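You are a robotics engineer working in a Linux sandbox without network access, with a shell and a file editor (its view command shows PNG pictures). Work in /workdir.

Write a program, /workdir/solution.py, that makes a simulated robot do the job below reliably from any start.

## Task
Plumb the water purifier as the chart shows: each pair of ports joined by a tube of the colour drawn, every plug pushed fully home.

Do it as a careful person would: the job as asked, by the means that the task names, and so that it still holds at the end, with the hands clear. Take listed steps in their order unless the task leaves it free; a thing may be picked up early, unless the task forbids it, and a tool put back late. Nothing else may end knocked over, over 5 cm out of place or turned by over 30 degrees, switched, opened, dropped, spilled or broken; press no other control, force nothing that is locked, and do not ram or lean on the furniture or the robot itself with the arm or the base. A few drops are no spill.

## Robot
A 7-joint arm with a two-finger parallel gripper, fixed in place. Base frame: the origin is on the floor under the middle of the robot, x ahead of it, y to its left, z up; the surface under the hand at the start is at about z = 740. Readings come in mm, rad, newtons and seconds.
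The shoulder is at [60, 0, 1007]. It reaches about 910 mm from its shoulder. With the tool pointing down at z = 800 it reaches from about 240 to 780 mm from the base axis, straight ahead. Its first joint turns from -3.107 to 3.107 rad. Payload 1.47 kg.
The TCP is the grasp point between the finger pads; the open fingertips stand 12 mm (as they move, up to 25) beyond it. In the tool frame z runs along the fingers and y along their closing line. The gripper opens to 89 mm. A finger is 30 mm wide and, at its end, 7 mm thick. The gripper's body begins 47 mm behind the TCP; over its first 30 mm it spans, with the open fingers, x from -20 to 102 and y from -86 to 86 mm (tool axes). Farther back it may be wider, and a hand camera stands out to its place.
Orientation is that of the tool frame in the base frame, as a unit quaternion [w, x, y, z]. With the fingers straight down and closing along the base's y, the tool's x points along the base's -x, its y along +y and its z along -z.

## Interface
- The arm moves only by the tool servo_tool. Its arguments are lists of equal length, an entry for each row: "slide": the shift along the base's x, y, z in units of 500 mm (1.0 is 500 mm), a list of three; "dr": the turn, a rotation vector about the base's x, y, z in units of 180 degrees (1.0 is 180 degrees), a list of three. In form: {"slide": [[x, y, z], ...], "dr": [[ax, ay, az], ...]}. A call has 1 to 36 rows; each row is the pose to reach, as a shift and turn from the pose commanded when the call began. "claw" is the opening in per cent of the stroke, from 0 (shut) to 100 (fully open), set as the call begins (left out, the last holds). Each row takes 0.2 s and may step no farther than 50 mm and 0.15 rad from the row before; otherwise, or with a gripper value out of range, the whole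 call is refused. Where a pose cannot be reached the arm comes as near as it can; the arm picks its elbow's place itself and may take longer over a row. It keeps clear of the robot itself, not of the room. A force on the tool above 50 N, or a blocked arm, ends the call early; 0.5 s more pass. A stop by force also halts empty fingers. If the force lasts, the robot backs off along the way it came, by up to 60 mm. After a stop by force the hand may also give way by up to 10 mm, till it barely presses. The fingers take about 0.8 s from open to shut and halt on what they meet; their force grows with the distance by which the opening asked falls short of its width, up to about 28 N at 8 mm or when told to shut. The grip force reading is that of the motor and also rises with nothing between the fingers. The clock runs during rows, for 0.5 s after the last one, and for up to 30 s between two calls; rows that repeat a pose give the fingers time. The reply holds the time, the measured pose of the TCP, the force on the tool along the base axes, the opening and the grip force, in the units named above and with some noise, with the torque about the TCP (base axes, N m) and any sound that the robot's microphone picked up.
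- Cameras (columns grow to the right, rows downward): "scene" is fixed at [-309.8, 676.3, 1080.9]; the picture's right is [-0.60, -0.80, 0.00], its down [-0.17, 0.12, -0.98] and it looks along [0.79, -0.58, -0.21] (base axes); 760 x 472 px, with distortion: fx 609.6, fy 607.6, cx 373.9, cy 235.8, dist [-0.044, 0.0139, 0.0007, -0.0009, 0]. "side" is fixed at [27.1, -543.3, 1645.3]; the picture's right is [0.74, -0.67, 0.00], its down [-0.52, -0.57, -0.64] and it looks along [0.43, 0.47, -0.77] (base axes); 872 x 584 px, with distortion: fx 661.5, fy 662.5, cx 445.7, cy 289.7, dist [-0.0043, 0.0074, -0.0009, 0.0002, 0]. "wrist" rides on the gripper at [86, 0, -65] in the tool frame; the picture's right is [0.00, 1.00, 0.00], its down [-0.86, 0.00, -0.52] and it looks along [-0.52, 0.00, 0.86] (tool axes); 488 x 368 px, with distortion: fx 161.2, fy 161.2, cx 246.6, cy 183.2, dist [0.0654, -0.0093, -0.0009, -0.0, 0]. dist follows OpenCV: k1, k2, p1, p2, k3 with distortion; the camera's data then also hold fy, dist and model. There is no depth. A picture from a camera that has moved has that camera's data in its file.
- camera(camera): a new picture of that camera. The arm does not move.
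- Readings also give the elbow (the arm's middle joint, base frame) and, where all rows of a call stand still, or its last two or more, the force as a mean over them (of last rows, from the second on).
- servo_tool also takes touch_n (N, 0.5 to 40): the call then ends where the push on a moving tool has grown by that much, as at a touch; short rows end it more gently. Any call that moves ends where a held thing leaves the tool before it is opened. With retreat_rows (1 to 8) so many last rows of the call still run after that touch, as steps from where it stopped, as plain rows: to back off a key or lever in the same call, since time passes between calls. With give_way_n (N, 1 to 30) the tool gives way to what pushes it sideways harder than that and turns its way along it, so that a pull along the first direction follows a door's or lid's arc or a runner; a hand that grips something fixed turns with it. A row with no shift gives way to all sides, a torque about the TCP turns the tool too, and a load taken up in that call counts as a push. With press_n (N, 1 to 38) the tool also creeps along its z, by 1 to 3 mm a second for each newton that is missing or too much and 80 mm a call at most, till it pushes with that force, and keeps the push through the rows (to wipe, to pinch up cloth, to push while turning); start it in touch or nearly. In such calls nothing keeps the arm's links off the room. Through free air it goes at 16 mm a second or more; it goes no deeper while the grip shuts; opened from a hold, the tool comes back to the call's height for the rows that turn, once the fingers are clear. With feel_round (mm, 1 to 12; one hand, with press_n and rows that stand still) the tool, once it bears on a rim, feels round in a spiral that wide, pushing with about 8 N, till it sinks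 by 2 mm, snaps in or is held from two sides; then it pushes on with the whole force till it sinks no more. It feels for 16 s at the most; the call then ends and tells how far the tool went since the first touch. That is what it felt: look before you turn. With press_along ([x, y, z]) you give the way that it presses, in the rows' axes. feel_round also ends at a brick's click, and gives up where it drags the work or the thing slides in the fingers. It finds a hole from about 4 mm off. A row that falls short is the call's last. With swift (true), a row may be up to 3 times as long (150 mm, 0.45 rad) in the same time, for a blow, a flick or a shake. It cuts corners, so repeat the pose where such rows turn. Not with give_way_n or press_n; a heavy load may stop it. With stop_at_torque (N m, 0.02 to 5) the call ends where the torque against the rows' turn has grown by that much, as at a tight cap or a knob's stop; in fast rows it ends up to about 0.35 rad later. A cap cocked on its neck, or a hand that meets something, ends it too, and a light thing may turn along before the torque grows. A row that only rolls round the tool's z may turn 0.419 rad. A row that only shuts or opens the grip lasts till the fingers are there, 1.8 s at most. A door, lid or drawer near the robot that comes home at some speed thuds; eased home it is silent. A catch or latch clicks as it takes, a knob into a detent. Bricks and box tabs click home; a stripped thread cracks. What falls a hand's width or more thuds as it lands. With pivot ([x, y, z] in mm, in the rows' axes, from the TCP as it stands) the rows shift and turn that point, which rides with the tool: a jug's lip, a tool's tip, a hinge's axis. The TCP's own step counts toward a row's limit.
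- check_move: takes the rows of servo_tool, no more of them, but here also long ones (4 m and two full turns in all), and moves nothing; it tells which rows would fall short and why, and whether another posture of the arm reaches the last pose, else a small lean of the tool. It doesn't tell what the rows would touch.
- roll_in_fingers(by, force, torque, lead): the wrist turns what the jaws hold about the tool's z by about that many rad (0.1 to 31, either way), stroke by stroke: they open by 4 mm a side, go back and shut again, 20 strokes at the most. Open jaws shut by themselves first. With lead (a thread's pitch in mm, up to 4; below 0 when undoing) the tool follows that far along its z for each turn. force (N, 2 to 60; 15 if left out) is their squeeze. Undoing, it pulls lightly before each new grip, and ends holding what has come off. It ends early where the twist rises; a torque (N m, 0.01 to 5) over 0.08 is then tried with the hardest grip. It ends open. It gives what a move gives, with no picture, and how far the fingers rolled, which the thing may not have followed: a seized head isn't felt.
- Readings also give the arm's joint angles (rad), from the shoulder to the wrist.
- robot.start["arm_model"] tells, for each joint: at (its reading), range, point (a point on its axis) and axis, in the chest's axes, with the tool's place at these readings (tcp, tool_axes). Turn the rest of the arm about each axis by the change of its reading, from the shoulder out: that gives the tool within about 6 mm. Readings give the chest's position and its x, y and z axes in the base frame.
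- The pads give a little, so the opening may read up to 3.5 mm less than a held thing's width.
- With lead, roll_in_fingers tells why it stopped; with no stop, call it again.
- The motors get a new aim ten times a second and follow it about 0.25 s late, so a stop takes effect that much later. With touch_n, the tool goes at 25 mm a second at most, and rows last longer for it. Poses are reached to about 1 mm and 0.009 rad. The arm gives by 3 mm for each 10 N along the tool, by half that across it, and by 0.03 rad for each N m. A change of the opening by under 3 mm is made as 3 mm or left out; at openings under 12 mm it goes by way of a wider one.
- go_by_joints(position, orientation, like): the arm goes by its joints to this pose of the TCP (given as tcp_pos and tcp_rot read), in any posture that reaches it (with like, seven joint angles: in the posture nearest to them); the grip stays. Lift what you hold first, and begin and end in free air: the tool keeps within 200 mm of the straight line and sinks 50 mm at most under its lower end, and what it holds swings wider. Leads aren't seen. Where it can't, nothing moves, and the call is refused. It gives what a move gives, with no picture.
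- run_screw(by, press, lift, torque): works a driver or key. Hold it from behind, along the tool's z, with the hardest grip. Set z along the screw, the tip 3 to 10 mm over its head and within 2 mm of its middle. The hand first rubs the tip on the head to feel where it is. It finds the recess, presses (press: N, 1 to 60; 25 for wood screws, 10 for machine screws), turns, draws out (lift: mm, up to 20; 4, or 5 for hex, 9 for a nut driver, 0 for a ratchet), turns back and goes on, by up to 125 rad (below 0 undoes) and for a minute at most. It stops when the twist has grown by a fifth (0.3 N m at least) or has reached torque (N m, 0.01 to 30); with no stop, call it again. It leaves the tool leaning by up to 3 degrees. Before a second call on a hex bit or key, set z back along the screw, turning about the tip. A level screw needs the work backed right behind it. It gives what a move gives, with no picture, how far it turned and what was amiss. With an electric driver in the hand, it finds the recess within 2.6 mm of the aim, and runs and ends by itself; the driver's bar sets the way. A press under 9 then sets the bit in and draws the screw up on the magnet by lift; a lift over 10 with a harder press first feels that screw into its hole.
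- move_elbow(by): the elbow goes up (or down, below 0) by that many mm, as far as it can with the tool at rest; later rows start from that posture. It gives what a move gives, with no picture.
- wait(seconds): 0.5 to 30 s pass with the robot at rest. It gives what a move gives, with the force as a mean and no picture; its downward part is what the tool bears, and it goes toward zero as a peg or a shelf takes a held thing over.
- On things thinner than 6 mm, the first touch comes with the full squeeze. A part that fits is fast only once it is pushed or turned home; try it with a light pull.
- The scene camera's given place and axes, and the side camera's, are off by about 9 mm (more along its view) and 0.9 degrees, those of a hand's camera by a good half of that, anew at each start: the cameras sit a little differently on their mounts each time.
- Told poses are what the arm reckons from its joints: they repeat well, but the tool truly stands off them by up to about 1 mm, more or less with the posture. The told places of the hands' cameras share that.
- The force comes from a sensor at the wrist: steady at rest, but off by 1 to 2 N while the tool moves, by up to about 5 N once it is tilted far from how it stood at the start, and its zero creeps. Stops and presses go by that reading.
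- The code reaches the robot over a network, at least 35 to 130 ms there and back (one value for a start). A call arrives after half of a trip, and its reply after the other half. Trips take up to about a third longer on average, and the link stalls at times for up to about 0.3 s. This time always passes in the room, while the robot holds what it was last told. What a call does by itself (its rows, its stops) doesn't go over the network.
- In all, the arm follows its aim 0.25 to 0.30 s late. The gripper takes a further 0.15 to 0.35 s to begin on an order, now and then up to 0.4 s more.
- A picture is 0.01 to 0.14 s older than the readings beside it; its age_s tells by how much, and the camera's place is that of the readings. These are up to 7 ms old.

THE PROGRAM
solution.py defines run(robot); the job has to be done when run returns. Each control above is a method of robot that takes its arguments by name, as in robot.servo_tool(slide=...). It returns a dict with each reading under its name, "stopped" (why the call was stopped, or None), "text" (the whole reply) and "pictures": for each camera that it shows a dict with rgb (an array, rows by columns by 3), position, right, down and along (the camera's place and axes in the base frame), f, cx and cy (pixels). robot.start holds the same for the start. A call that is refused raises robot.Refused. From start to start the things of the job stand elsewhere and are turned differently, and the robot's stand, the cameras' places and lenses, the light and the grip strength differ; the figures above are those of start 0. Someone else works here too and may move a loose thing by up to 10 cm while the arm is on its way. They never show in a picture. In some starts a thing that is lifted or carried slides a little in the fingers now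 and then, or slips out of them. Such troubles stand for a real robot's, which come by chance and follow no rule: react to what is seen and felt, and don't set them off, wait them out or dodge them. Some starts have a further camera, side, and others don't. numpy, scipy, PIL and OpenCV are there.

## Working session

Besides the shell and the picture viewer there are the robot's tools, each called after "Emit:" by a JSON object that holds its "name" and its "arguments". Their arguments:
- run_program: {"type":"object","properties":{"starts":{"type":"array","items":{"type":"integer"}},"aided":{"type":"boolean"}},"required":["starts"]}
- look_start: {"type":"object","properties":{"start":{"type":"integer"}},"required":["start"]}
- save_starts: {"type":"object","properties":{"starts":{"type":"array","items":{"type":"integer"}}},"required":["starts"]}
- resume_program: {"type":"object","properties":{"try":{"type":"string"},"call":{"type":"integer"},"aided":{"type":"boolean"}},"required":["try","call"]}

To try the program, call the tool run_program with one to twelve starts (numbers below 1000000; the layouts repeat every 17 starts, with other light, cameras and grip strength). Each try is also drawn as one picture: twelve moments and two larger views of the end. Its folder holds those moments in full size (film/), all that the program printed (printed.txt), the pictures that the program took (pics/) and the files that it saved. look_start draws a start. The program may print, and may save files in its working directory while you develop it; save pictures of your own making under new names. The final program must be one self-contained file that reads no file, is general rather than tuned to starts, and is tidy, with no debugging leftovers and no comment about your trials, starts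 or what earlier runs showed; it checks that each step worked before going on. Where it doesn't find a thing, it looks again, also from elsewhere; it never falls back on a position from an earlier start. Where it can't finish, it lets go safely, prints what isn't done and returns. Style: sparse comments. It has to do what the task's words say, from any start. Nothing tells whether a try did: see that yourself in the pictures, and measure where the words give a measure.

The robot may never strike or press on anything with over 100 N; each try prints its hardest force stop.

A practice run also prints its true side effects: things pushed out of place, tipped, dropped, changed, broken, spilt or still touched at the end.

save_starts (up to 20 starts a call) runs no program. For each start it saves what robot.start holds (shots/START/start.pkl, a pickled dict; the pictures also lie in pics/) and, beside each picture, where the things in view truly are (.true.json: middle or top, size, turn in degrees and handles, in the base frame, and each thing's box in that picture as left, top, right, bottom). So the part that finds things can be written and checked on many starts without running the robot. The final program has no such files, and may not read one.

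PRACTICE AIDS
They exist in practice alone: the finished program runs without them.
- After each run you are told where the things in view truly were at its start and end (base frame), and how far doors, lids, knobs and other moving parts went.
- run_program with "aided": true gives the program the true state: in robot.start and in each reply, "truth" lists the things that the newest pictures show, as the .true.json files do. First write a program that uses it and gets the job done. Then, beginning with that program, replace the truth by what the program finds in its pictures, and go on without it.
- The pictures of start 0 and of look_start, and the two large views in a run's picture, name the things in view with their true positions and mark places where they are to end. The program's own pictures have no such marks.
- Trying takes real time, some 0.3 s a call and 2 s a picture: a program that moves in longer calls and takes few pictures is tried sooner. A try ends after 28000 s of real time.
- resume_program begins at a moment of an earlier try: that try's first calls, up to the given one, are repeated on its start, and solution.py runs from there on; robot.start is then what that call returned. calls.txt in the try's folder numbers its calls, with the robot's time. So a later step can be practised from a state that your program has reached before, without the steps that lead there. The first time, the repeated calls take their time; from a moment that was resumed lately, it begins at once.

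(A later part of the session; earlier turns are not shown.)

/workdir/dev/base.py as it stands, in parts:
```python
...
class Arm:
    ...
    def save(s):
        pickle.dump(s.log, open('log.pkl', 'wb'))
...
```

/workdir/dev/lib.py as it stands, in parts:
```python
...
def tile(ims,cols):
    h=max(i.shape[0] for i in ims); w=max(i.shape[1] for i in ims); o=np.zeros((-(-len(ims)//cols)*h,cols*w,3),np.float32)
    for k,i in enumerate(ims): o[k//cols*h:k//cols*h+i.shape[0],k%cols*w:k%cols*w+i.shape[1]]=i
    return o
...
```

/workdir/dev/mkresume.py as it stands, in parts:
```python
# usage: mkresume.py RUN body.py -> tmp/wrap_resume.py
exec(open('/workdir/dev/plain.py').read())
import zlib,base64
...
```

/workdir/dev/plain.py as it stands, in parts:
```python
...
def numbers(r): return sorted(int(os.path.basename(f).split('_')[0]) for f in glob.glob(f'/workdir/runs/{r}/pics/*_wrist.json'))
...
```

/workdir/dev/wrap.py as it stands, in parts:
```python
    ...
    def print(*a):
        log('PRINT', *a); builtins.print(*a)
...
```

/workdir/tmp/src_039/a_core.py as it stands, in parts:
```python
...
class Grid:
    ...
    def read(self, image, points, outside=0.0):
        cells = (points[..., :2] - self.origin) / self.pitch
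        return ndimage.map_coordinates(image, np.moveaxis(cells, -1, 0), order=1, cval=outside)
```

Emit:
{"name": "run_program", "arguments": {"starts": [143,144,146,148,149,150,151,152,153,154,155,156]}}

```text
start 143: the program ran to its end; ended at 902 s after 610 calls; force stops 4, the hardest at 50 N; side effects: none; picture: runs/039_start143/film.png
truly, at the start (base frame, mm): red tube middle [484.0, 266.0, 745.0]; red tube plug middle [359.0, 259.0, 747.0], turned -87.0 degrees; red tube plug middle [608.0, 272.0, 747.0], turned -87.0 degrees; white tube middle [552.0, -275.0, 745.0]; white tube plug middle [428.0, -286.0, 747.0], turned -85.0 degrees; white tube plug middle [676.0, -264.0, 747.0], turned -85.0 degrees; white tube middle [435.0, 315.0, 745.0]; white tube plug middle [310.0, 314.0, 747.0], turned -90.0 degrees; white tube plug middle [559.0, 316.0, 747.0], turned -90.0 degrees; white tube middle [553.0, 382.0, 745.0]; white tube plug middle [429.0, 374.0, 747.0], turned -86.0 degrees; white tube plug middle [677.0, 389.0, 747.0], turned -86.0 degrees; blue tube middle [443.0, -313.0, 745.0]; blue tube plug middle [320.0, -325.0, 747.0], turned -84.0 degrees; blue tube plug middle [567.0, -301.0, 747.0], turned -85.0 degrees; blue tube middle [433.0, 417.0, 745.0]
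truly, at the end (base frame, mm): red tube middle [374.0, 159.0, 879.0]; red tube plug middle [368.0, 193.0, 812.0], turned -167.0 degrees; red tube plug middle [378.0, 124.0, 812.0], turned -175.0 degrees; white tube middle [400.0, -129.0, 878.0]; white tube plug middle [437.0, -123.0, 812.0], turned 170.0 degrees; white tube plug middle [366.0, -120.0, 812.0], turned 3.0 degrees; white tube middle [527.0, 152.0, 879.0]; white tube plug middle [538.0, 185.0, 812.0], turned 155.0 degrees; white tube plug middle [518.0, 117.0, 812.0], turned 178.0 degrees; white tube middle [442.0, 156.0, 879.0]; white tube plug middle [434.0, 190.0, 812.0], turned -161.0 degrees; white tube plug middle [448.0, 120.0, 812.0], turned -174.0 degrees; blue tube middle [540.0, -136.0, 878.0]; blue tube plug middle [577.0, -129.0, 812.0], turned 176.0 degrees; blue tube plug middle [506.0, -126.0, 812.0], turned 0.0 degrees; blue tube middle [595.0, 148.0, 879.0]

start 144: the program ran to its end; ended at 1123 s after 757 calls; force stops 3, the hardest at 50 N; side effects: none; picture: runs/039_start144/film.png
truly, at the start (base frame, mm): red tube middle [518.0, 310.0, 745.0]; red tube plug middle [394.0, 320.0, 747.0], turned -95.0 degrees; red tube plug middle [642.0, 299.0, 747.0], turned -95.0 degrees; white tube middle [563.0, -227.0, 745.0]; white tube plug middle [439.0, -217.0, 747.0], turned -95.0 degrees; white tube plug middle [687.0, -237.0, 747.0], turned -95.0 degrees; white tube middle [584.0, 380.0, 745.0]; white tube plug middle [462.0, 355.0, 747.0], turned -78.0 degrees; white tube plug middle [706.0, 405.0, 747.0], turned -78.0 degrees; white tube middle [482.0, 399.0, 745.0]; white tube plug middle [360.0, 378.0, 747.0], turned -80.0 degrees; white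 tube plug middle [605.0, 420.0, 747.0], turned -80.0 degrees; blue tube middle [506.0, -273.0, 745.0]; blue tube plug middle [382.0, -262.0, 747.0], turned -95.0 degrees; blue tube plug middle [630.0, -284.0, 747.0], turned -95.0 degrees; blue tube middle [515.0, 511.0, 745.0]
truly, at the end (base frame, mm): red tube middle [378.0, 197.0, 879.0]; red tube plug middle [371.0, 231.0, 812.0], turned -163.0 degrees; red tube plug middle [386.0, 163.0, 812.0], turned -174.0 degrees; white tube middle [426.0, -88.0, 878.0]; white tube plug middle [462.0, -79.0, 812.0], turned -178.0 degrees; white tube plug middle [391.0, -81.0, 812.0], turned 2.0 degrees; white tube middle [445.0, 199.0, 879.0]; white tube plug middle [437.0, 232.0, 812.0], turned 178.0 degrees; white tube plug middle [455.0, 164.0, 812.0], turned -173.0 degrees; white tube middle [532.0, 202.0, 879.0]; white tube plug middle [541.0, 235.0, 812.0], turned 159.0 degrees; white tube plug middle [525.0, 166.0, 812.0], turned -174.0 degrees; blue tube middle [565.0, -84.0, 878.0]; blue tube plug middle [601.0, -76.0, 812.0], turned 170.0 degrees; blue tube plug middle [531.0, -78.0, 812.0], turned 5.0 degrees; blue tube middle [601.0, 202.0, 879.0]
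retrying: a move ended early: stopped in row 4: the held thing left the tool; the commanded pose is now the measured one
retrying: a move ended early: stopped in row 4: the held thing left the tool; the commanded pose is now the measured one
retrying: a move ended early: stopped in row 7: the held thing left the tool; the commanded pose is now the measured one

start 146: the program ran to its end; ended at 917 s after 572 calls; force stops 2, the hardest at 50 N; side effects: none; picture: runs/039_start146/film.png
truly, at the start (base frame, mm): red tube middle [432.0, 414.0, 745.0]; red tube plug middle [308.0, 414.0, 747.0], turned -90.0 degrees; red tube plug middle [557.0, 413.0, 747.0], turned -90.0 degrees; white tube middle [546.0, -115.0, 745.0]; white tube plug middle [423.0, -95.0, 747.0], turned -99.0 degrees; white tube plug middle [669.0, -135.0, 747.0], turned -99.0 degrees; white tube middle [520.0, 470.0, 745.0]; white tube plug middle [396.0, 482.0, 747.0], turned -96.0 degrees; white tube plug middle [644.0, 457.0, 747.0], turned -96.0 degrees; white tube middle [495.0, 514.0, 745.0]; white tube plug middle [372.0, 528.0, 747.0], turned -96.0 degrees; white tube plug middle [619.0, 500.0, 747.0], turned -96.0 degrees; blue tube middle [448.0, -136.0, 745.0]; blue tube plug middle [331.0, -94.0, 747.0], turned -110.0 degrees; blue tube plug middle [565.0, -178.0, 747.0], turned -110.0 degrees; blue tube middle [494.0, 613.0, 745.0]
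truly, at the end (base frame, mm): red tube middle [406.0, 318.0, 879.0]; red tube plug middle [411.0, 283.0, 812.0], turned -5.0 degrees; red tube plug middle [399.0, 352.0, 812.0], turned 23.0 degrees; white tube middle [442.0, 30.0, 877.0]; white tube plug middle [479.0, 39.0, 812.0], turned -176.0 degrees; white tube plug middle [408.0, 39.0, 812.0], turned -4.0 degrees; white tube middle [474.0, 317.0, 879.0]; white tube plug middle [465.0, 351.0, 812.0], turned -156.0 degrees; white tube plug middle [481.0, 282.0, 812.0], turned 180.0 degrees; white tube middle [561.0, 316.0, 879.0]; white tube plug middle [569.0, 350.0, 812.0], turned -169.0 degrees; white tube plug middle [551.0, 281.0, 812.0], turned -179.0 degrees; blue tube middle [583.0, 28.0, 877.0]; blue tube plug middle [619.0, 37.0, 812.0], turned -177.0 degrees; blue tube plug middle [548.0, 38.0, 812.0], turned -2.0 degrees; blue tube middle [631.0, 316.0, 879.0]

start 148: the program ran to its end; ended at 940 s after 581 calls; force stops 1, the hardest at 50 N; side effects: none; picture: runs/039_start148/film.png
truly, at the start (base frame, mm): red tube middle [535.0, 345.0, 745.0]; red tube plug middle [411.0, 346.0, 747.0], turned -90.0 degrees; red tube plug middle [660.0, 345.0, 747.0], turned -90.0 degrees; white tube middle [555.0, -323.0, 748.0]; white tube plug middle [565.0, -199.0, 747.0], turned -97.0 degrees; white tube plug middle [537.0, -446.0, 747.0], turned 163.0 degrees; white tube middle [578.0, 415.0, 745.0]; white tube plug middle [454.0, 401.0, 747.0], turned -83.0 degrees; white tube plug middle [702.0, 429.0, 747.0], turned -84.0 degrees; white tube middle [508.0, 426.0, 745.0]; white tube plug middle [384.0, 411.0, 747.0], turned -83.0 degrees; white tube plug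 middle [631.0, 441.0, 747.0], turned -83.0 degrees; blue tube middle [636.0, -313.0, 751.0]; blue tube plug middle [619.0, -436.0, 747.0], turned -9.0 degrees; blue tube plug middle [653.0, -190.0, 747.0], turned -7.0 degrees; blue tube middle [531.0, 554.0, 745.0]
truly, at the end (base frame, mm): red tube middle [464.0, 237.0, 879.0]; red tube plug middle [453.0, 270.0, 812.0], turned -150.0 degrees; red tube plug middle [471.0, 203.0, 812.0], turned -173.0 degrees; white tube middle [522.0, -42.0, 878.0]; white tube plug middle [558.0, -35.0, 812.0], turned -62.0 degrees; white tube plug middle [487.0, -40.0, 812.0], turned -106.0 degrees; white tube middle [530.0, 242.0, 879.0]; white tube plug middle [519.0, 275.0, 812.0], turned -156.0 degrees; white tube plug middle [541.0, 208.0, 812.0], turned -169.0 degrees; white tube middle [617.0, 247.0, 879.0]; white tube plug middle [623.0, 282.0, 812.0], turned -170.0 degrees; white tube plug middle [611.0, 213.0, 812.0], turned -175.0 degrees; blue tube middle [663.0, -35.0, 878.0]; blue tube plug middle [698.0, -26.0, 812.0], turned 148.0 degrees; blue tube plug middle [627.0, -31.0, 812.0], turned 30.0 degrees; blue tube middle [687.0, 253.0, 879.0]

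start 149: the program ran to its end; ended at 790 s after 513 calls; force stops 1, the hardest at 50 N; side effects: none; picture: runs/039_start149/film.png
truly, at the start (base frame, mm): red tube middle [459.0, 279.0, 745.0]; red tube plug middle [334.0, 281.0, 747.0], turned -91.0 degrees; red tube plug middle [583.0, 277.0, 747.0], turned -91.0 degrees; white tube middle [437.0, -279.0, 745.0]; white tube plug middle [313.0, -287.0, 747.0], turned -87.0 degrees; white tube plug middle [561.0, -272.0, 747.0], turned -87.0 degrees; white tube middle [351.0, 301.0, 745.0]; white tube plug middle [231.0, 271.0, 747.0], turned -76.0 degrees; white tube plug middle [472.0, 332.0, 747.0], turned -76.0 degrees; white tube middle [475.0, 389.0, 745.0]; white tube plug middle [351.0, 390.0, 747.0], turned -91.0 degrees; white tube plug middle [600.0, 393.0, 747.0], turned -87.0 degrees; blue tube middle [480.0, -335.0, 745.0]; blue tube plug middle [356.0, -350.0, 747.0], turned -81.0 degrees; blue tube plug middle [604.0, -330.0, 747.0], turned -90.0 degrees; blue tube middle [508.0, 422.0, 745.0]
truly, at the end (base frame, mm): red tube middle [253.0, 141.0, 879.0]; red tube plug middle [245.0, 175.0, 812.0], turned -171.0 degrees; red tube plug middle [261.0, 107.0, 812.0], turned -161.0 degrees; white tube middle [305.0, -145.0, 876.0]; white tube plug middle [343.0, -133.0, 812.0], turned -166.0 degrees; white tube plug middle [272.0, -137.0, 812.0], turned -29.0 degrees; white tube middle [321.0, 144.0, 879.0]; white tube plug middle [311.0, 178.0, 812.0], turned -175.0 degrees; white tube plug middle [331.0, 110.0, 812.0], turned -175.0 degrees; white tube middle [405.0, 149.0, 879.0]; white tube plug middle [415.0, 183.0, 812.0], turned 125.0 degrees; white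 tube plug middle [401.0, 113.0, 812.0], turned -151.0 degrees; blue tube middle [447.0, -137.0, 878.0]; blue tube plug middle [483.0, -127.0, 812.0], turned 176.0 degrees; blue tube plug middle [412.0, -130.0, 812.0], turned 5.0 degrees; blue tube middle [474.0, 151.0, 879.0]

start 150: the program ran to its end; ended at 795 s after 485 calls; force stops 4, the hardest at 50 N; side effects: none; picture: runs/039_start150/film.png
truly, at the start (base frame, mm): red tube middle [649.0, 310.0, 745.0]; red tube plug middle [525.0, 304.0, 747.0], turned -85.0 degrees; red tube plug middle [774.0, 307.0, 747.0], turned -94.0 degrees; white tube middle [504.0, -234.0, 745.0]; white tube plug middle [379.0, -234.0, 747.0], turned -90.0 degrees; white tube plug middle [628.0, -234.0, 747.0], turned -90.0 degrees; white tube middle [544.0, 337.0, 745.0]; white tube plug middle [420.0, 328.0, 747.0], turned -84.0 degrees; white tube plug middle [669.0, 338.0, 747.0], turned -91.0 degrees; white tube middle [653.0, 407.0, 747.0]; white tube plug middle [529.0, 398.0, 747.0], turned -85.0 degrees; white tube plug middle [777.0, 416.0, 747.0], turned -86.0 degrees; blue tube middle [609.0, -261.0, 745.0]; blue tube plug middle [486.0, -280.0, 747.0], turned -81.0 degrees; blue tube plug middle [732.0, -241.0, 747.0], turned -81.0 degrees; blue tube middle [580.0, 405.0, 745.0]
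truly, at the end (base frame, mm): red tube middle [397.0, 200.0, 879.0]; red tube plug middle [388.0, 233.0, 812.0], turned -153.0 degrees; red tube plug middle [405.0, 165.0, 812.0], turned -173.0 degrees; white tube middle [455.0, -85.0, 877.0]; white tube plug middle [490.0, -74.0, 812.0], turned -169.0 degrees; white tube plug middle [420.0, -78.0, 812.0], turned 1.0 degrees; white tube middle [463.0, 204.0, 879.0]; white tube plug middle [453.0, 237.0, 812.0], turned -178.0 degrees; white tube plug middle [475.0, 169.0, 812.0], turned -176.0 degrees; white tube middle [551.0, 209.0, 879.0]; white tube plug middle [557.0, 243.0, 812.0], turned 174.0 degrees; white tube plug middle [545.0, 174.0, 812.0], turned -176.0 degrees; blue tube middle [594.0, -76.0, 878.0]; blue tube plug middle [630.0, -65.0, 812.0], turned -174.0 degrees; blue tube plug middle [559.0, -70.0, 812.0], turned 4.0 degrees; blue tube middle [619.0, 213.0, 879.0]

start 151: the program ran to its end; ended at 856 s after 546 calls; force stops 2, the hardest at 50 N; side effects: none; picture: runs/039_start151/film.png
truly, at the start (base frame, mm): red tube middle [525.0, 320.0, 745.0]; red tube plug middle [401.0, 330.0, 747.0], turned -95.0 degrees; red tube plug middle [649.0, 309.0, 747.0], turned -95.0 degrees; white tube middle [469.0, -226.0, 745.0]; white tube plug middle [345.0, -222.0, 747.0], turned -92.0 degrees; white tube plug middle [594.0, -230.0, 747.0], turned -92.0 degrees; white tube middle [455.0, 347.0, 745.0]; white tube plug middle [331.0, 353.0, 747.0], turned -93.0 degrees; white tube plug middle [580.0, 341.0, 747.0], turned -93.0 degrees; white tube middle [598.0, 371.0, 745.0]; white tube plug middle [475.0, 386.0, 747.0], turned -97.0 degrees; white tube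 plug middle [722.0, 356.0, 747.0], turned -97.0 degrees; blue tube middle [641.0, -287.0, 745.0]; blue tube plug middle [518.0, -265.0, 747.0], turned -100.0 degrees; blue tube plug middle [763.0, -308.0, 747.0], turned -100.0 degrees; blue tube middle [529.0, 472.0, 745.0]
truly, at the end (base frame, mm): red tube middle [367.0, 194.0, 879.0]; red tube plug middle [361.0, 228.0, 812.0], turned -157.0 degrees; red tube plug middle [372.0, 159.0, 812.0], turned 180.0 degrees; white tube middle [395.0, -94.0, 878.0]; white tube plug middle [432.0, -88.0, 812.0], turned 179.0 degrees; white tube plug middle [361.0, -85.0, 812.0], turned -1.0 degrees; white tube middle [521.0, 188.0, 879.0]; white tube plug middle [531.0, 221.0, 812.0], turned 157.0 degrees; white tube plug middle [511.0, 153.0, 812.0], turned 179.0 degrees; white tube middle [434.0, 191.0, 879.0]; white tube plug middle [427.0, 225.0, 812.0], turned -177.0 degrees; white tube plug middle [442.0, 156.0, 812.0], turned -180.0 degrees; blue tube middle [535.0, -100.0, 878.0]; blue tube plug middle [572.0, -93.0, 812.0], turned 171.0 degrees; blue tube plug middle [501.0, -91.0, 812.0], turned -2.0 degrees; blue tube middle [589.0, 185.0, 879.0]

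start 152: the program ran to its end; ended at 846 s after 546 calls; force stops 2, the hardest at 50 N; side effects: none; picture: runs/039_start152/film.png
truly, at the start (base frame, mm): red tube middle [551.0, 280.0, 745.0]; red tube plug middle [427.0, 277.0, 747.0], turned -88.0 degrees; red tube plug middle [676.0, 283.0, 747.0], turned -89.0 degrees; white tube middle [572.0, -264.0, 745.0]; white tube plug middle [447.0, -265.0, 747.0], turned -90.0 degrees; white tube plug middle [696.0, -264.0, 747.0], turned -90.0 degrees; white tube middle [610.0, 318.0, 745.0]; white tube plug middle [485.0, 314.0, 747.0], turned -88.0 degrees; white tube plug middle [734.0, 323.0, 747.0], turned -88.0 degrees; white tube middle [542.0, 331.0, 745.0]; white tube plug middle [418.0, 331.0, 747.0], turned -90.0 degrees; white tube plug middle [667.0, 330.0, 747.0], turned -90.0 degrees; blue tube middle [598.0, -301.0, 745.0]; blue tube plug middle [474.0, -305.0, 747.0], turned -88.0 degrees; blue tube plug middle [723.0, -297.0, 747.0], turned -88.0 degrees; blue tube middle [558.0, 439.0, 745.0]
truly, at the end (base frame, mm): red tube middle [455.0, 154.0, 879.0]; red tube plug middle [445.0, 186.0, 812.0], turned -151.0 degrees; red tube plug middle [463.0, 119.0, 812.0], turned -176.0 degrees; white tube middle [515.0, -130.0, 878.0]; white tube plug middle [551.0, -119.0, 812.0], turned -180.0 degrees; white tube plug middle [480.0, -125.0, 812.0], turned 4.0 degrees; white tube middle [522.0, 158.0, 879.0]; white tube plug middle [511.0, 191.0, 812.0], turned -153.0 degrees; white tube plug middle [533.0, 124.0, 812.0], turned -173.0 degrees; white tube middle [609.0, 164.0, 879.0]; white tube plug middle [615.0, 198.0, 812.0], turned 174.0 degrees; white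 tube plug middle [603.0, 128.0, 812.0], turned -171.0 degrees; blue tube middle [655.0, -120.0, 877.0]; blue tube plug middle [690.0, -110.0, 812.0], turned -178.0 degrees; blue tube plug middle [620.0, -115.0, 812.0], turned 5.0 degrees; blue tube middle [678.0, 169.0, 879.0]

start 153: the program ran to its end; ended at 817 s after 536 calls; force stops 2, the hardest at 51 N; side effects: none; picture: runs/039_start153/film.png
truly, at the start (base frame, mm): red tube middle [455.0, 270.0, 745.0]; red tube plug middle [331.0, 270.0, 747.0], turned -90.0 degrees; red tube plug middle [579.0, 270.0, 747.0], turned -90.0 degrees; white tube middle [443.0, -273.0, 749.0]; white tube plug middle [320.0, -291.0, 747.0], turned 99.0 degrees; white tube plug middle [564.0, -245.0, 747.0], turned 85.0 degrees; white tube middle [524.0, 342.0, 745.0]; white tube plug middle [401.0, 321.0, 747.0], turned -81.0 degrees; white tube plug middle [647.0, 364.0, 747.0], turned -80.0 degrees; white tube middle [409.0, 348.0, 747.0]; white tube plug middle [288.0, 317.0, 747.0], turned -76.0 degrees; white tube plug middle [529.0, 381.0, 747.0], turned -74.0 degrees; blue tube middle [449.0, -329.0, 745.0]; blue tube plug middle [324.0, -334.0, 747.0], turned -88.0 degrees; blue tube plug middle [573.0, -325.0, 747.0], turned -88.0 degrees; blue tube middle [478.0, 371.0, 746.0]
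truly, at the end (base frame, mm): red tube middle [333.0, 171.0, 879.0]; red tube plug middle [327.0, 205.0, 812.0], turned -170.0 degrees; red tube plug middle [339.0, 136.0, 812.0], turned -168.0 degrees; white tube middle [369.0, -113.0, 879.0]; white tube plug middle [405.0, -109.0, 812.0], turned 67.0 degrees; white tube plug middle [334.0, -108.0, 812.0], turned 94.0 degrees; white tube middle [488.0, 168.0, 879.0]; white tube plug middle [496.0, 202.0, 812.0], turned -178.0 degrees; white tube plug middle [479.0, 134.0, 812.0], turned 179.0 degrees; white tube middle [400.0, 170.0, 879.0]; white tube plug middle [393.0, 204.0, 812.0], turned -175.0 degrees; white tube plug middle [409.0, 135.0, 812.0], turned -175.0 degrees; blue tube middle [508.0, -120.0, 877.0]; blue tube plug middle [545.0, -111.0, 812.0], turned -166.0 degrees; blue tube plug middle [474.0, -110.0, 812.0], turned -20.0 degrees; blue tube middle [555.0, 167.0, 879.0]

start 154: the program ran to its end; ended at 1089 s after 756 calls; force stops 2, the hardest at 50 N; side effects: none; picture: runs/039_start154/film.png
truly, at the start (base frame, mm): red tube middle [472.0, 391.0, 748.0]; red tube plug middle [358.0, 342.0, 752.0], turned -65.0 degrees; red tube plug middle [579.0, 454.0, 747.0], turned -58.0 degrees; white tube middle [415.0, -153.0, 745.0]; white tube plug middle [290.0, -151.0, 747.0], turned -91.0 degrees; white tube plug middle [539.0, -155.0, 747.0], turned -91.0 degrees; white tube middle [413.0, 379.0, 745.0]; white tube plug middle [290.0, 394.0, 747.0], turned -95.0 degrees; white tube plug middle [535.0, 355.0, 747.0], turned -103.0 degrees; white tube middle [375.0, 477.0, 745.0]; white tube plug middle [251.0, 479.0, 747.0], turned -91.0 degrees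; white tube plug middle [500.0, 475.0, 747.0], turned -91.0 degrees; blue tube middle [539.0, -270.0, 752.0]; blue tube plug middle [429.0, -327.0, 747.0], turned 177.0 degrees; blue tube plug middle [647.0, -208.0, 747.0], turned 49.0 degrees; blue tube middle [497.0, 537.0, 745.0]
truly, at the end (base frame, mm): red tube middle [275.0, 274.0, 879.0]; red tube plug middle [273.0, 308.0, 812.0], turned 127.0 degrees; red tube plug middle [280.0, 239.0, 812.0], turned -114.0 degrees; white tube middle [295.0, -15.0, 878.0]; white tube plug middle [332.0, -10.0, 812.0], turned 177.0 degrees; white tube plug middle [261.0, -4.0, 812.0], turned -2.0 degrees; white tube middle [431.0, 262.0, 879.0]; white tube plug middle [442.0, 295.0, 812.0], turned 147.0 degrees; white tube plug middle [420.0, 228.0, 812.0], turned -146.0 degrees; white tube middle [365.0, 275.0, 863.0]; white tube plug middle [338.0, 303.0, 812.0], turned -150.0 degrees; white tube plug middle [350.0, 233.0, 812.0], turned 173.0 degrees; blue tube middle [435.0, -26.0, 878.0]; blue tube plug middle [401.0, -15.0, 812.0], turned 128.0 degrees; blue tube plug middle [471.0, -20.0, 812.0], turned 42.0 degrees; blue tube middle [499.0, 257.0, 879.0]

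start 155: the program ran to its end; ended at 932 s after 638 calls; force stops 3, the hardest at 51 N; side effects: none; picture: runs/039_start155/film.png
truly, at the start (base frame, mm): red tube middle [404.0, 420.0, 745.0]; red tube plug middle [280.0, 416.0, 747.0], turned -89.0 degrees; red tube plug middle [529.0, 423.0, 747.0], turned -89.0 degrees; white tube middle [411.0, -129.0, 745.0]; white tube plug middle [287.0, -123.0, 747.0], turned -93.0 degrees; white tube plug middle [536.0, -136.0, 747.0], turned -93.0 degrees; white tube middle [415.0, 472.0, 745.0]; white tube plug middle [291.0, 466.0, 747.0], turned -87.0 degrees; white tube plug middle [540.0, 477.0, 747.0], turned -87.0 degrees; white tube middle [483.0, 564.0, 748.0]; white tube plug middle [370.0, 616.0, 747.0], turned -117.0 degrees; white tube plug middle [598.0, 515.0, 747.0], turned -112.0 degrees; blue tube middle [444.0, -168.0, 745.0]; blue tube plug middle [319.0, -165.0, 747.0], turned -91.0 degrees; blue tube plug middle [568.0, -172.0, 747.0], turned -92.0 degrees; blue tube middle [430.0, 568.0, 745.0]
truly, at the end (base frame, mm): red tube middle [253.0, 284.0, 879.0]; red tube plug middle [243.0, 317.0, 812.0], turned -157.0 degrees; red tube plug middle [262.0, 249.0, 812.0], turned -174.0 degrees; white tube middle [316.0, 1.0, 878.0]; white tube plug middle [351.0, 12.0, 812.0], turned -173.0 degrees; white tube plug middle [281.0, 6.0, 812.0], turned 3.0 degrees; white tube middle [321.0, 289.0, 879.0]; white tube plug middle [309.0, 322.0, 812.0], turned -150.0 degrees; white tube plug middle [332.0, 255.0, 812.0], turned -171.0 degrees; white tube middle [405.0, 296.0, 879.0]; white tube plug middle [413.0, 330.0, 812.0], turned 132.0 degrees; white tube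 plug middle [401.0, 260.0, 812.0], turned -146.0 degrees; blue tube middle [455.0, 12.0, 878.0]; blue tube plug middle [491.0, 23.0, 812.0], turned 177.0 degrees; blue tube plug middle [420.0, 17.0, 812.0], turned 7.0 degrees; blue tube middle [474.0, 301.0, 879.0]
retrying: a move ended early: stopped in row 4: the held thing left the tool; the commanded pose is now the measured one

start 156: the program ran to its end; ended at 915 s after 559 calls; force stops 1, the hardest at 50 N; side effects: none; picture: runs/039_start156/film.png
truly, at the start (base frame, mm): red tube middle [481.0, 220.0, 745.0]; red tube plug middle [357.0, 228.0, 747.0], turned -94.0 degrees; red tube plug middle [605.0, 211.0, 747.0], turned -94.0 degrees; white tube middle [544.0, -325.0, 745.0]; white tube plug middle [420.0, -336.0, 747.0], turned -85.0 degrees; white tube plug middle [668.0, -314.0, 747.0], turned -85.0 degrees; white tube middle [562.0, 229.0, 745.0]; white tube plug middle [438.0, 242.0, 747.0], turned -96.0 degrees; white tube plug middle [686.0, 216.0, 747.0], turned -96.0 degrees; white tube middle [485.0, 365.0, 747.0]; white tube plug middle [370.0, 319.0, 747.0], turned -68.0 degrees; white tube plug middle [598.0, 419.0, 747.0], turned -58.0 degrees; blue tube middle [618.0, -358.0, 745.0]; blue tube plug middle [494.0, -358.0, 747.0], turned -90.0 degrees; blue tube plug middle [743.0, -358.0, 747.0], turned -90.0 degrees; blue tube middle [592.0, 397.0, 745.0]
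truly, at the end (base frame, mm): red tube middle [412.0, 107.0, 879.0]; red tube plug middle [419.0, 72.0, 812.0], turned -1.0 degrees; red tube plug middle [403.0, 140.0, 812.0], turned 35.0 degrees; white tube middle [462.0, -178.0, 878.0]; white tube plug middle [498.0, -169.0, 812.0], turned 137.0 degrees; white tube plug middle [427.0, -171.0, 812.0], turned 47.0 degrees; white tube middle [480.0, 109.0, 879.0]; white tube plug middle [469.0, 143.0, 812.0], turned -161.0 degrees; white tube plug middle [489.0, 75.0, 812.0], turned -167.0 degrees; white tube middle [568.0, 112.0, 879.0]; white tube plug middle [559.0, 77.0, 812.0], turned -62.0 degrees; white tube plug middle [574.0, 146.0, 812.0], turned 37.0 degrees; blue tube middle [602.0, -173.0, 878.0]; blue tube plug middle [638.0, -164.0, 812.0], turned 175.0 degrees; blue tube plug middle [567.0, -166.0, 812.0], turned 6.0 degrees; blue tube middle [633.0, 115.0, 879.0]
retrying: a move ended early: stopped in row 4: the held thing left the tool; the commanded pose is now the measured one
retrying: a move ended early: stopped in row 17: the held thing left the tool; the commanded pose is now the measured one
```

```bash
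cd /workdir; for s in 143 144 146 148 149 150 151 152 153 154 155 156; do echo -n "$s: snaps $(grep -c -i snap runs/039_start$s/calls.txt) thuds $(grep -c -i thud runs/039_start$s/calls.txt) printed: "; cat runs/039_start$s/printed.txt | wc -l; done; tail -3 runs/039_start143/calls.txt | cut -c1-200; ls runs/039_start143/pics | tail -6; ls runs/039_start143/film; python - <<'E'
from PIL import Image
print(Image.open('/workdir/runs/039_start143/film.png').size)
import glob
for f in sorted(glob.glob('/workdir/runs/039_start143/film/*'))[-2:]: print(f,Image.open(f).size)
E
cat dev/plain.py | head -40
```

```text
143: snaps 0 thuds 0 printed: 0
144: snaps 0 thuds 0 printed: 3
146: snaps 0 thuds 0 printed: 0
148: snaps 0 thuds 0 printed: 0
149: snaps 0 thuds 0 printed: 0
150: snaps 0 thuds 0 printed: 0
151: snaps 0 thuds 0 printed: 0
152: snaps 0 thuds 0 printed: 0
153: snaps 0 thuds 0 printed: 0
154: snaps 0 thuds 0 printed: 0
155: snaps 0 thuds 0 printed: 1
156: snaps 0 thuds 0 printed: 2
608 900.2 s servo_tool
609 901.6 s servo_tool
610 901.7 s camera
633_wrist.json
633_wrist.png
661_wrist.json
661_wrist.png
665_wrist.json
665_wrist.png
00_0s.png
01_44s.png
02_80s.png
03_117s.png
04_163s.png
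05_238s.png
06_294s.png
07_404s.png
08_555s.png
09_689s.png
10_808s.png
11_902s.png
(1280, 1000)
/workdir/runs/039_start143/film/10_808s.png (640, 400)
/workdir/runs/039_start143/film/11_902s.png (640, 400)
# views of a run of the clean build, rebuilt from its saved pictures
exec(open('/workdir/dev/lib.py').read())
import json
_C=np.array([[0,1,0],[-.857,0,-.515],[-.515,0,.857]]).T
def plain_view(r,n,mount=np.zeros(6),w=0):
    d=json.load(open(f'/workdir/runs/{r}/pics/{n:03d}_wrist.json')); d['rgb']=cv2.imread(f'/workdir/runs/{r}/pics/{n:03d}_wrist.png')[:,:,::-1]
    s=pickle.load(open('/workdir/shots/0/start.pkl','rb')); p=s['pictures']['wrist']; R0=Rotation.from_quat(np.roll(s['tcp_rot'],-1)).as_matrix()
    C=R0.T@np.column_stack([p['right'],p['down'],p['along']]); c=R0.T@(np.array(p['position'])-s['tcp_pos'])
    R=np.column_stack([d['right'],d['down'],d['along']])@np.linalg.inv(C)
    return View(d,mount,np.array(d['position'])-R@c,R,w)
def numbers(r): return sorted(int(os.path.basename(f).split('_')[0]) for f in glob.glob(f'/workdir/runs/{r}/pics/*_wrist.json'))
def plain_survey(r):
    V=[plain_view(r,n) for n in numbers(r)[1:10]]
    holes=find_holes(V[0],np.array([490,30,807.]),330,480); count,plate=match_plate(holes)
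    plate,mount=adjust(V,plate,np.zeros(6)); return plate,mount,V
```

```bash
cd /workdir && cat > tmp/ends.py <<'E'
import sys
exec(open('/workdir/dev/plain.py').read())
batch=sys.argv[1]; starts=sys.argv[2:]
for which,name in ((-1,'right'),(-2,'left')):
    ims=[]
    for s in starts:
        r=f'{batch}_start{s}'; n=numbers(r)[which]
        im=cv2.imread(f'/workdir/runs/{r}/pics/{n:03d}_wrist.png')[:,:,::-1]
        im=cv2.resize(np.ascontiguousarray(im[10:230,114:374]),None,fx=1.9,fy=1.9,interpolation=cv2.INTER_CUBIC)
        cv2.putText(im,s,(5,22),0,.8,(255,0,255),2); ims.append(im)
    save(f'/workdir/tmp/end_{name}.png',tile(ims,4))
E
python tmp/ends.py 039 143 144 146 148 149 150 151 152 153 154 155 156
```

```text
(no output)
```

View /workdir/tmp/end_right.png

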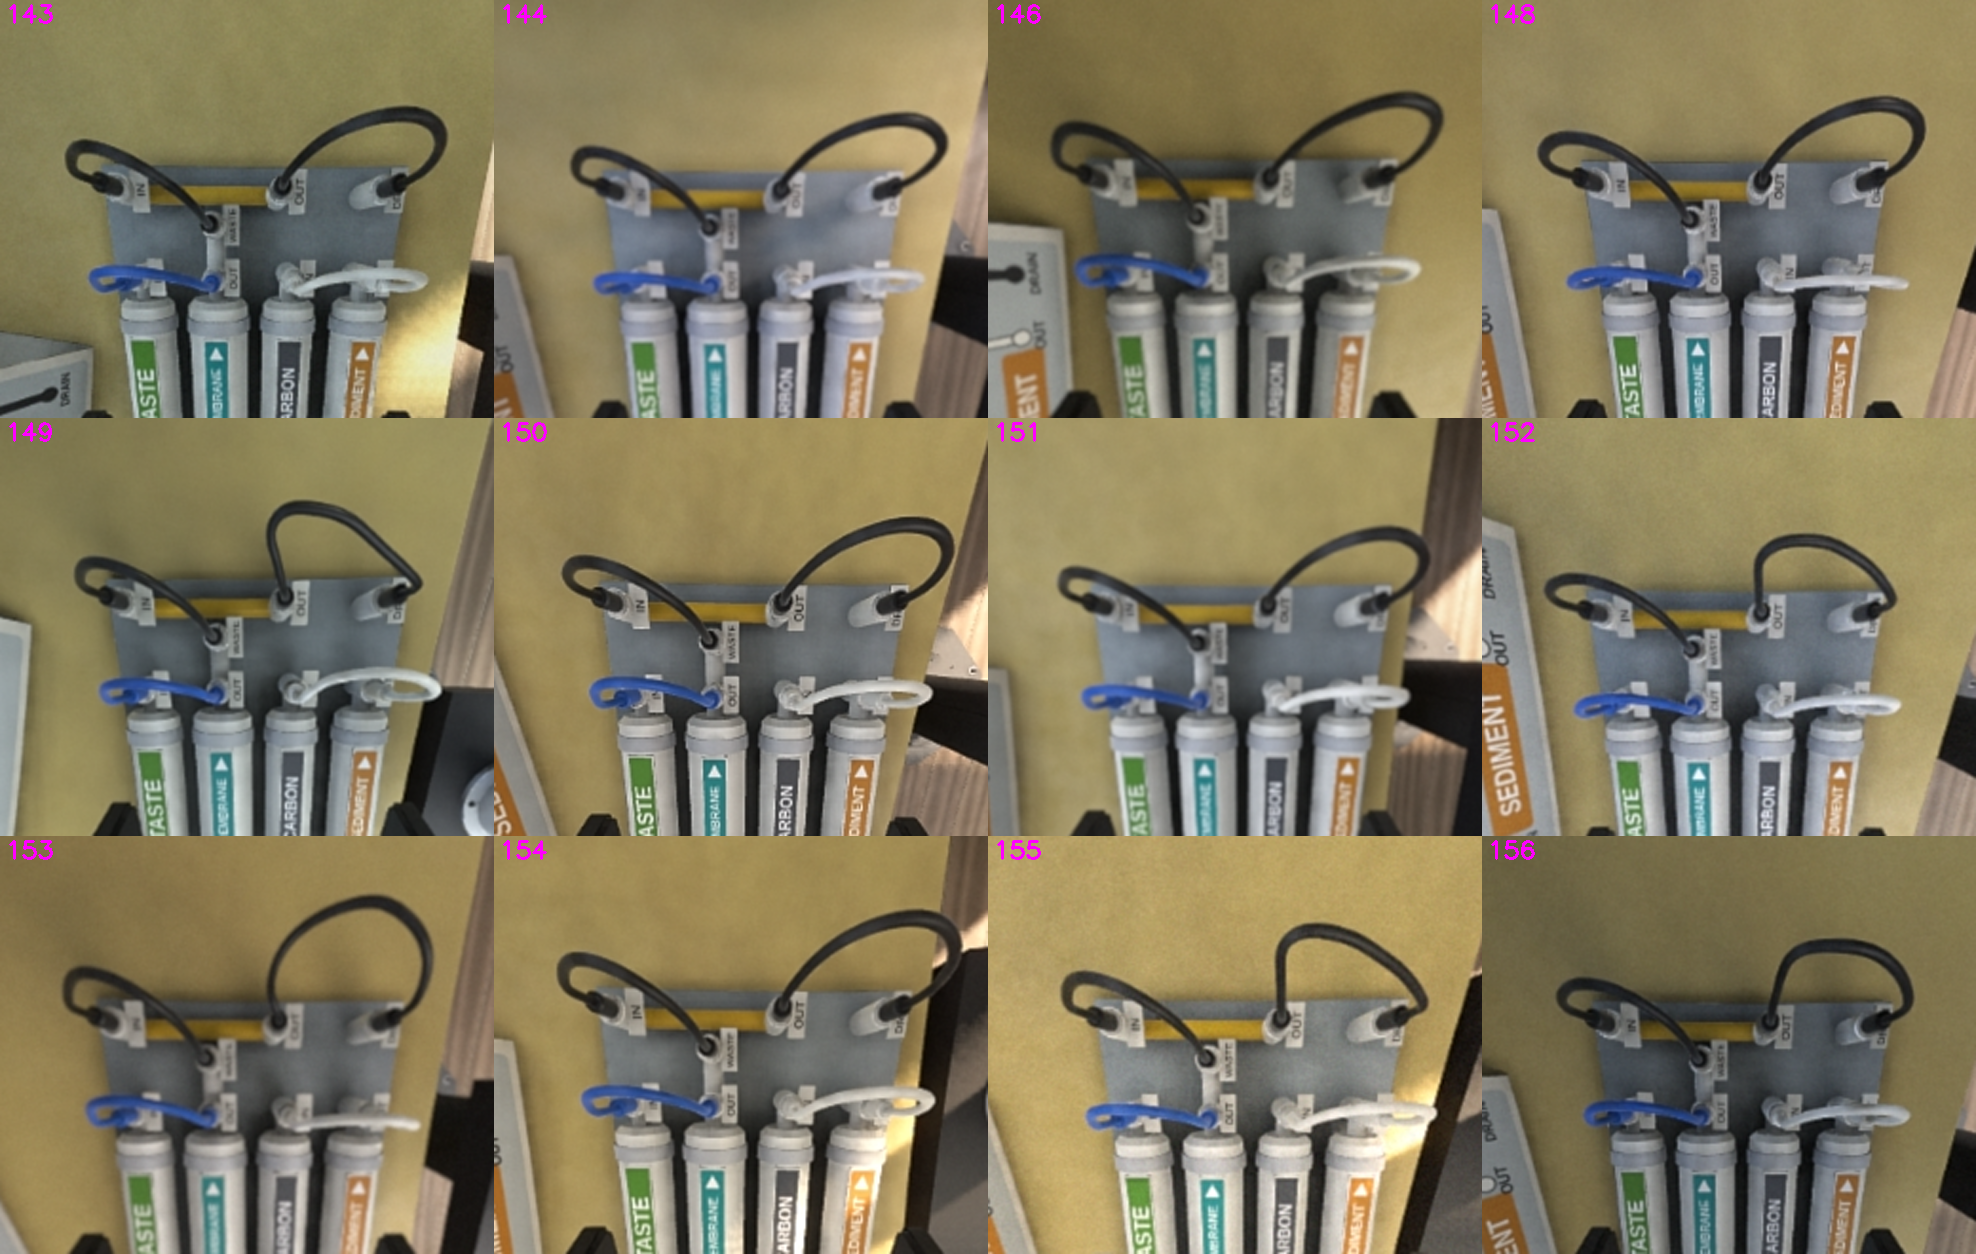

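View /workdir/tmp/end_left.png

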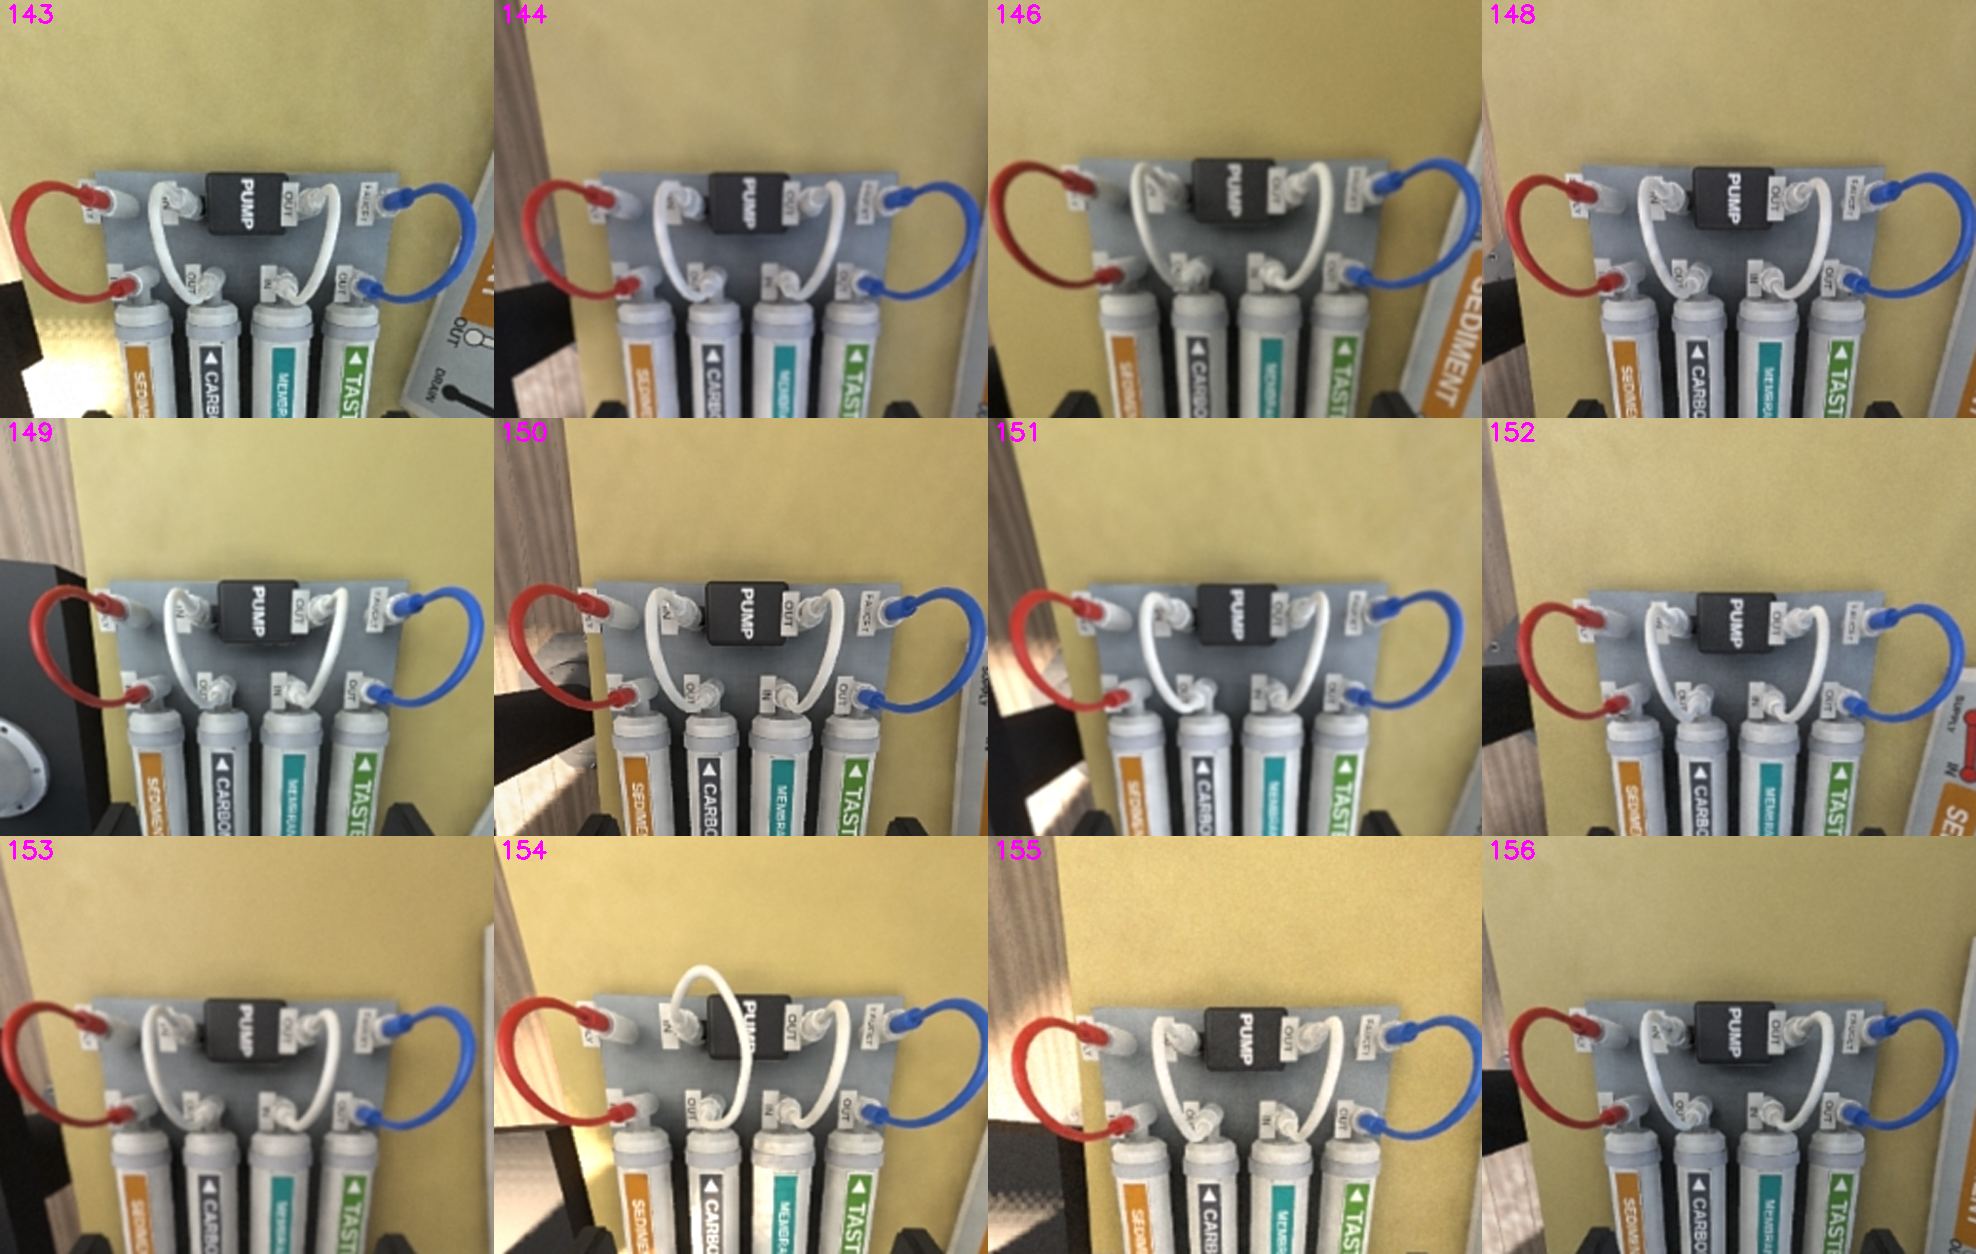

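```bash
cd /workdir; md5sum solution.py runs/039_start143/solution.py
```

```text
c68443398c728d945921e6aa3c308af3  solution.py
c68443398c728d945921e6aa3c308af3  runs/039_start143/solution.py
```

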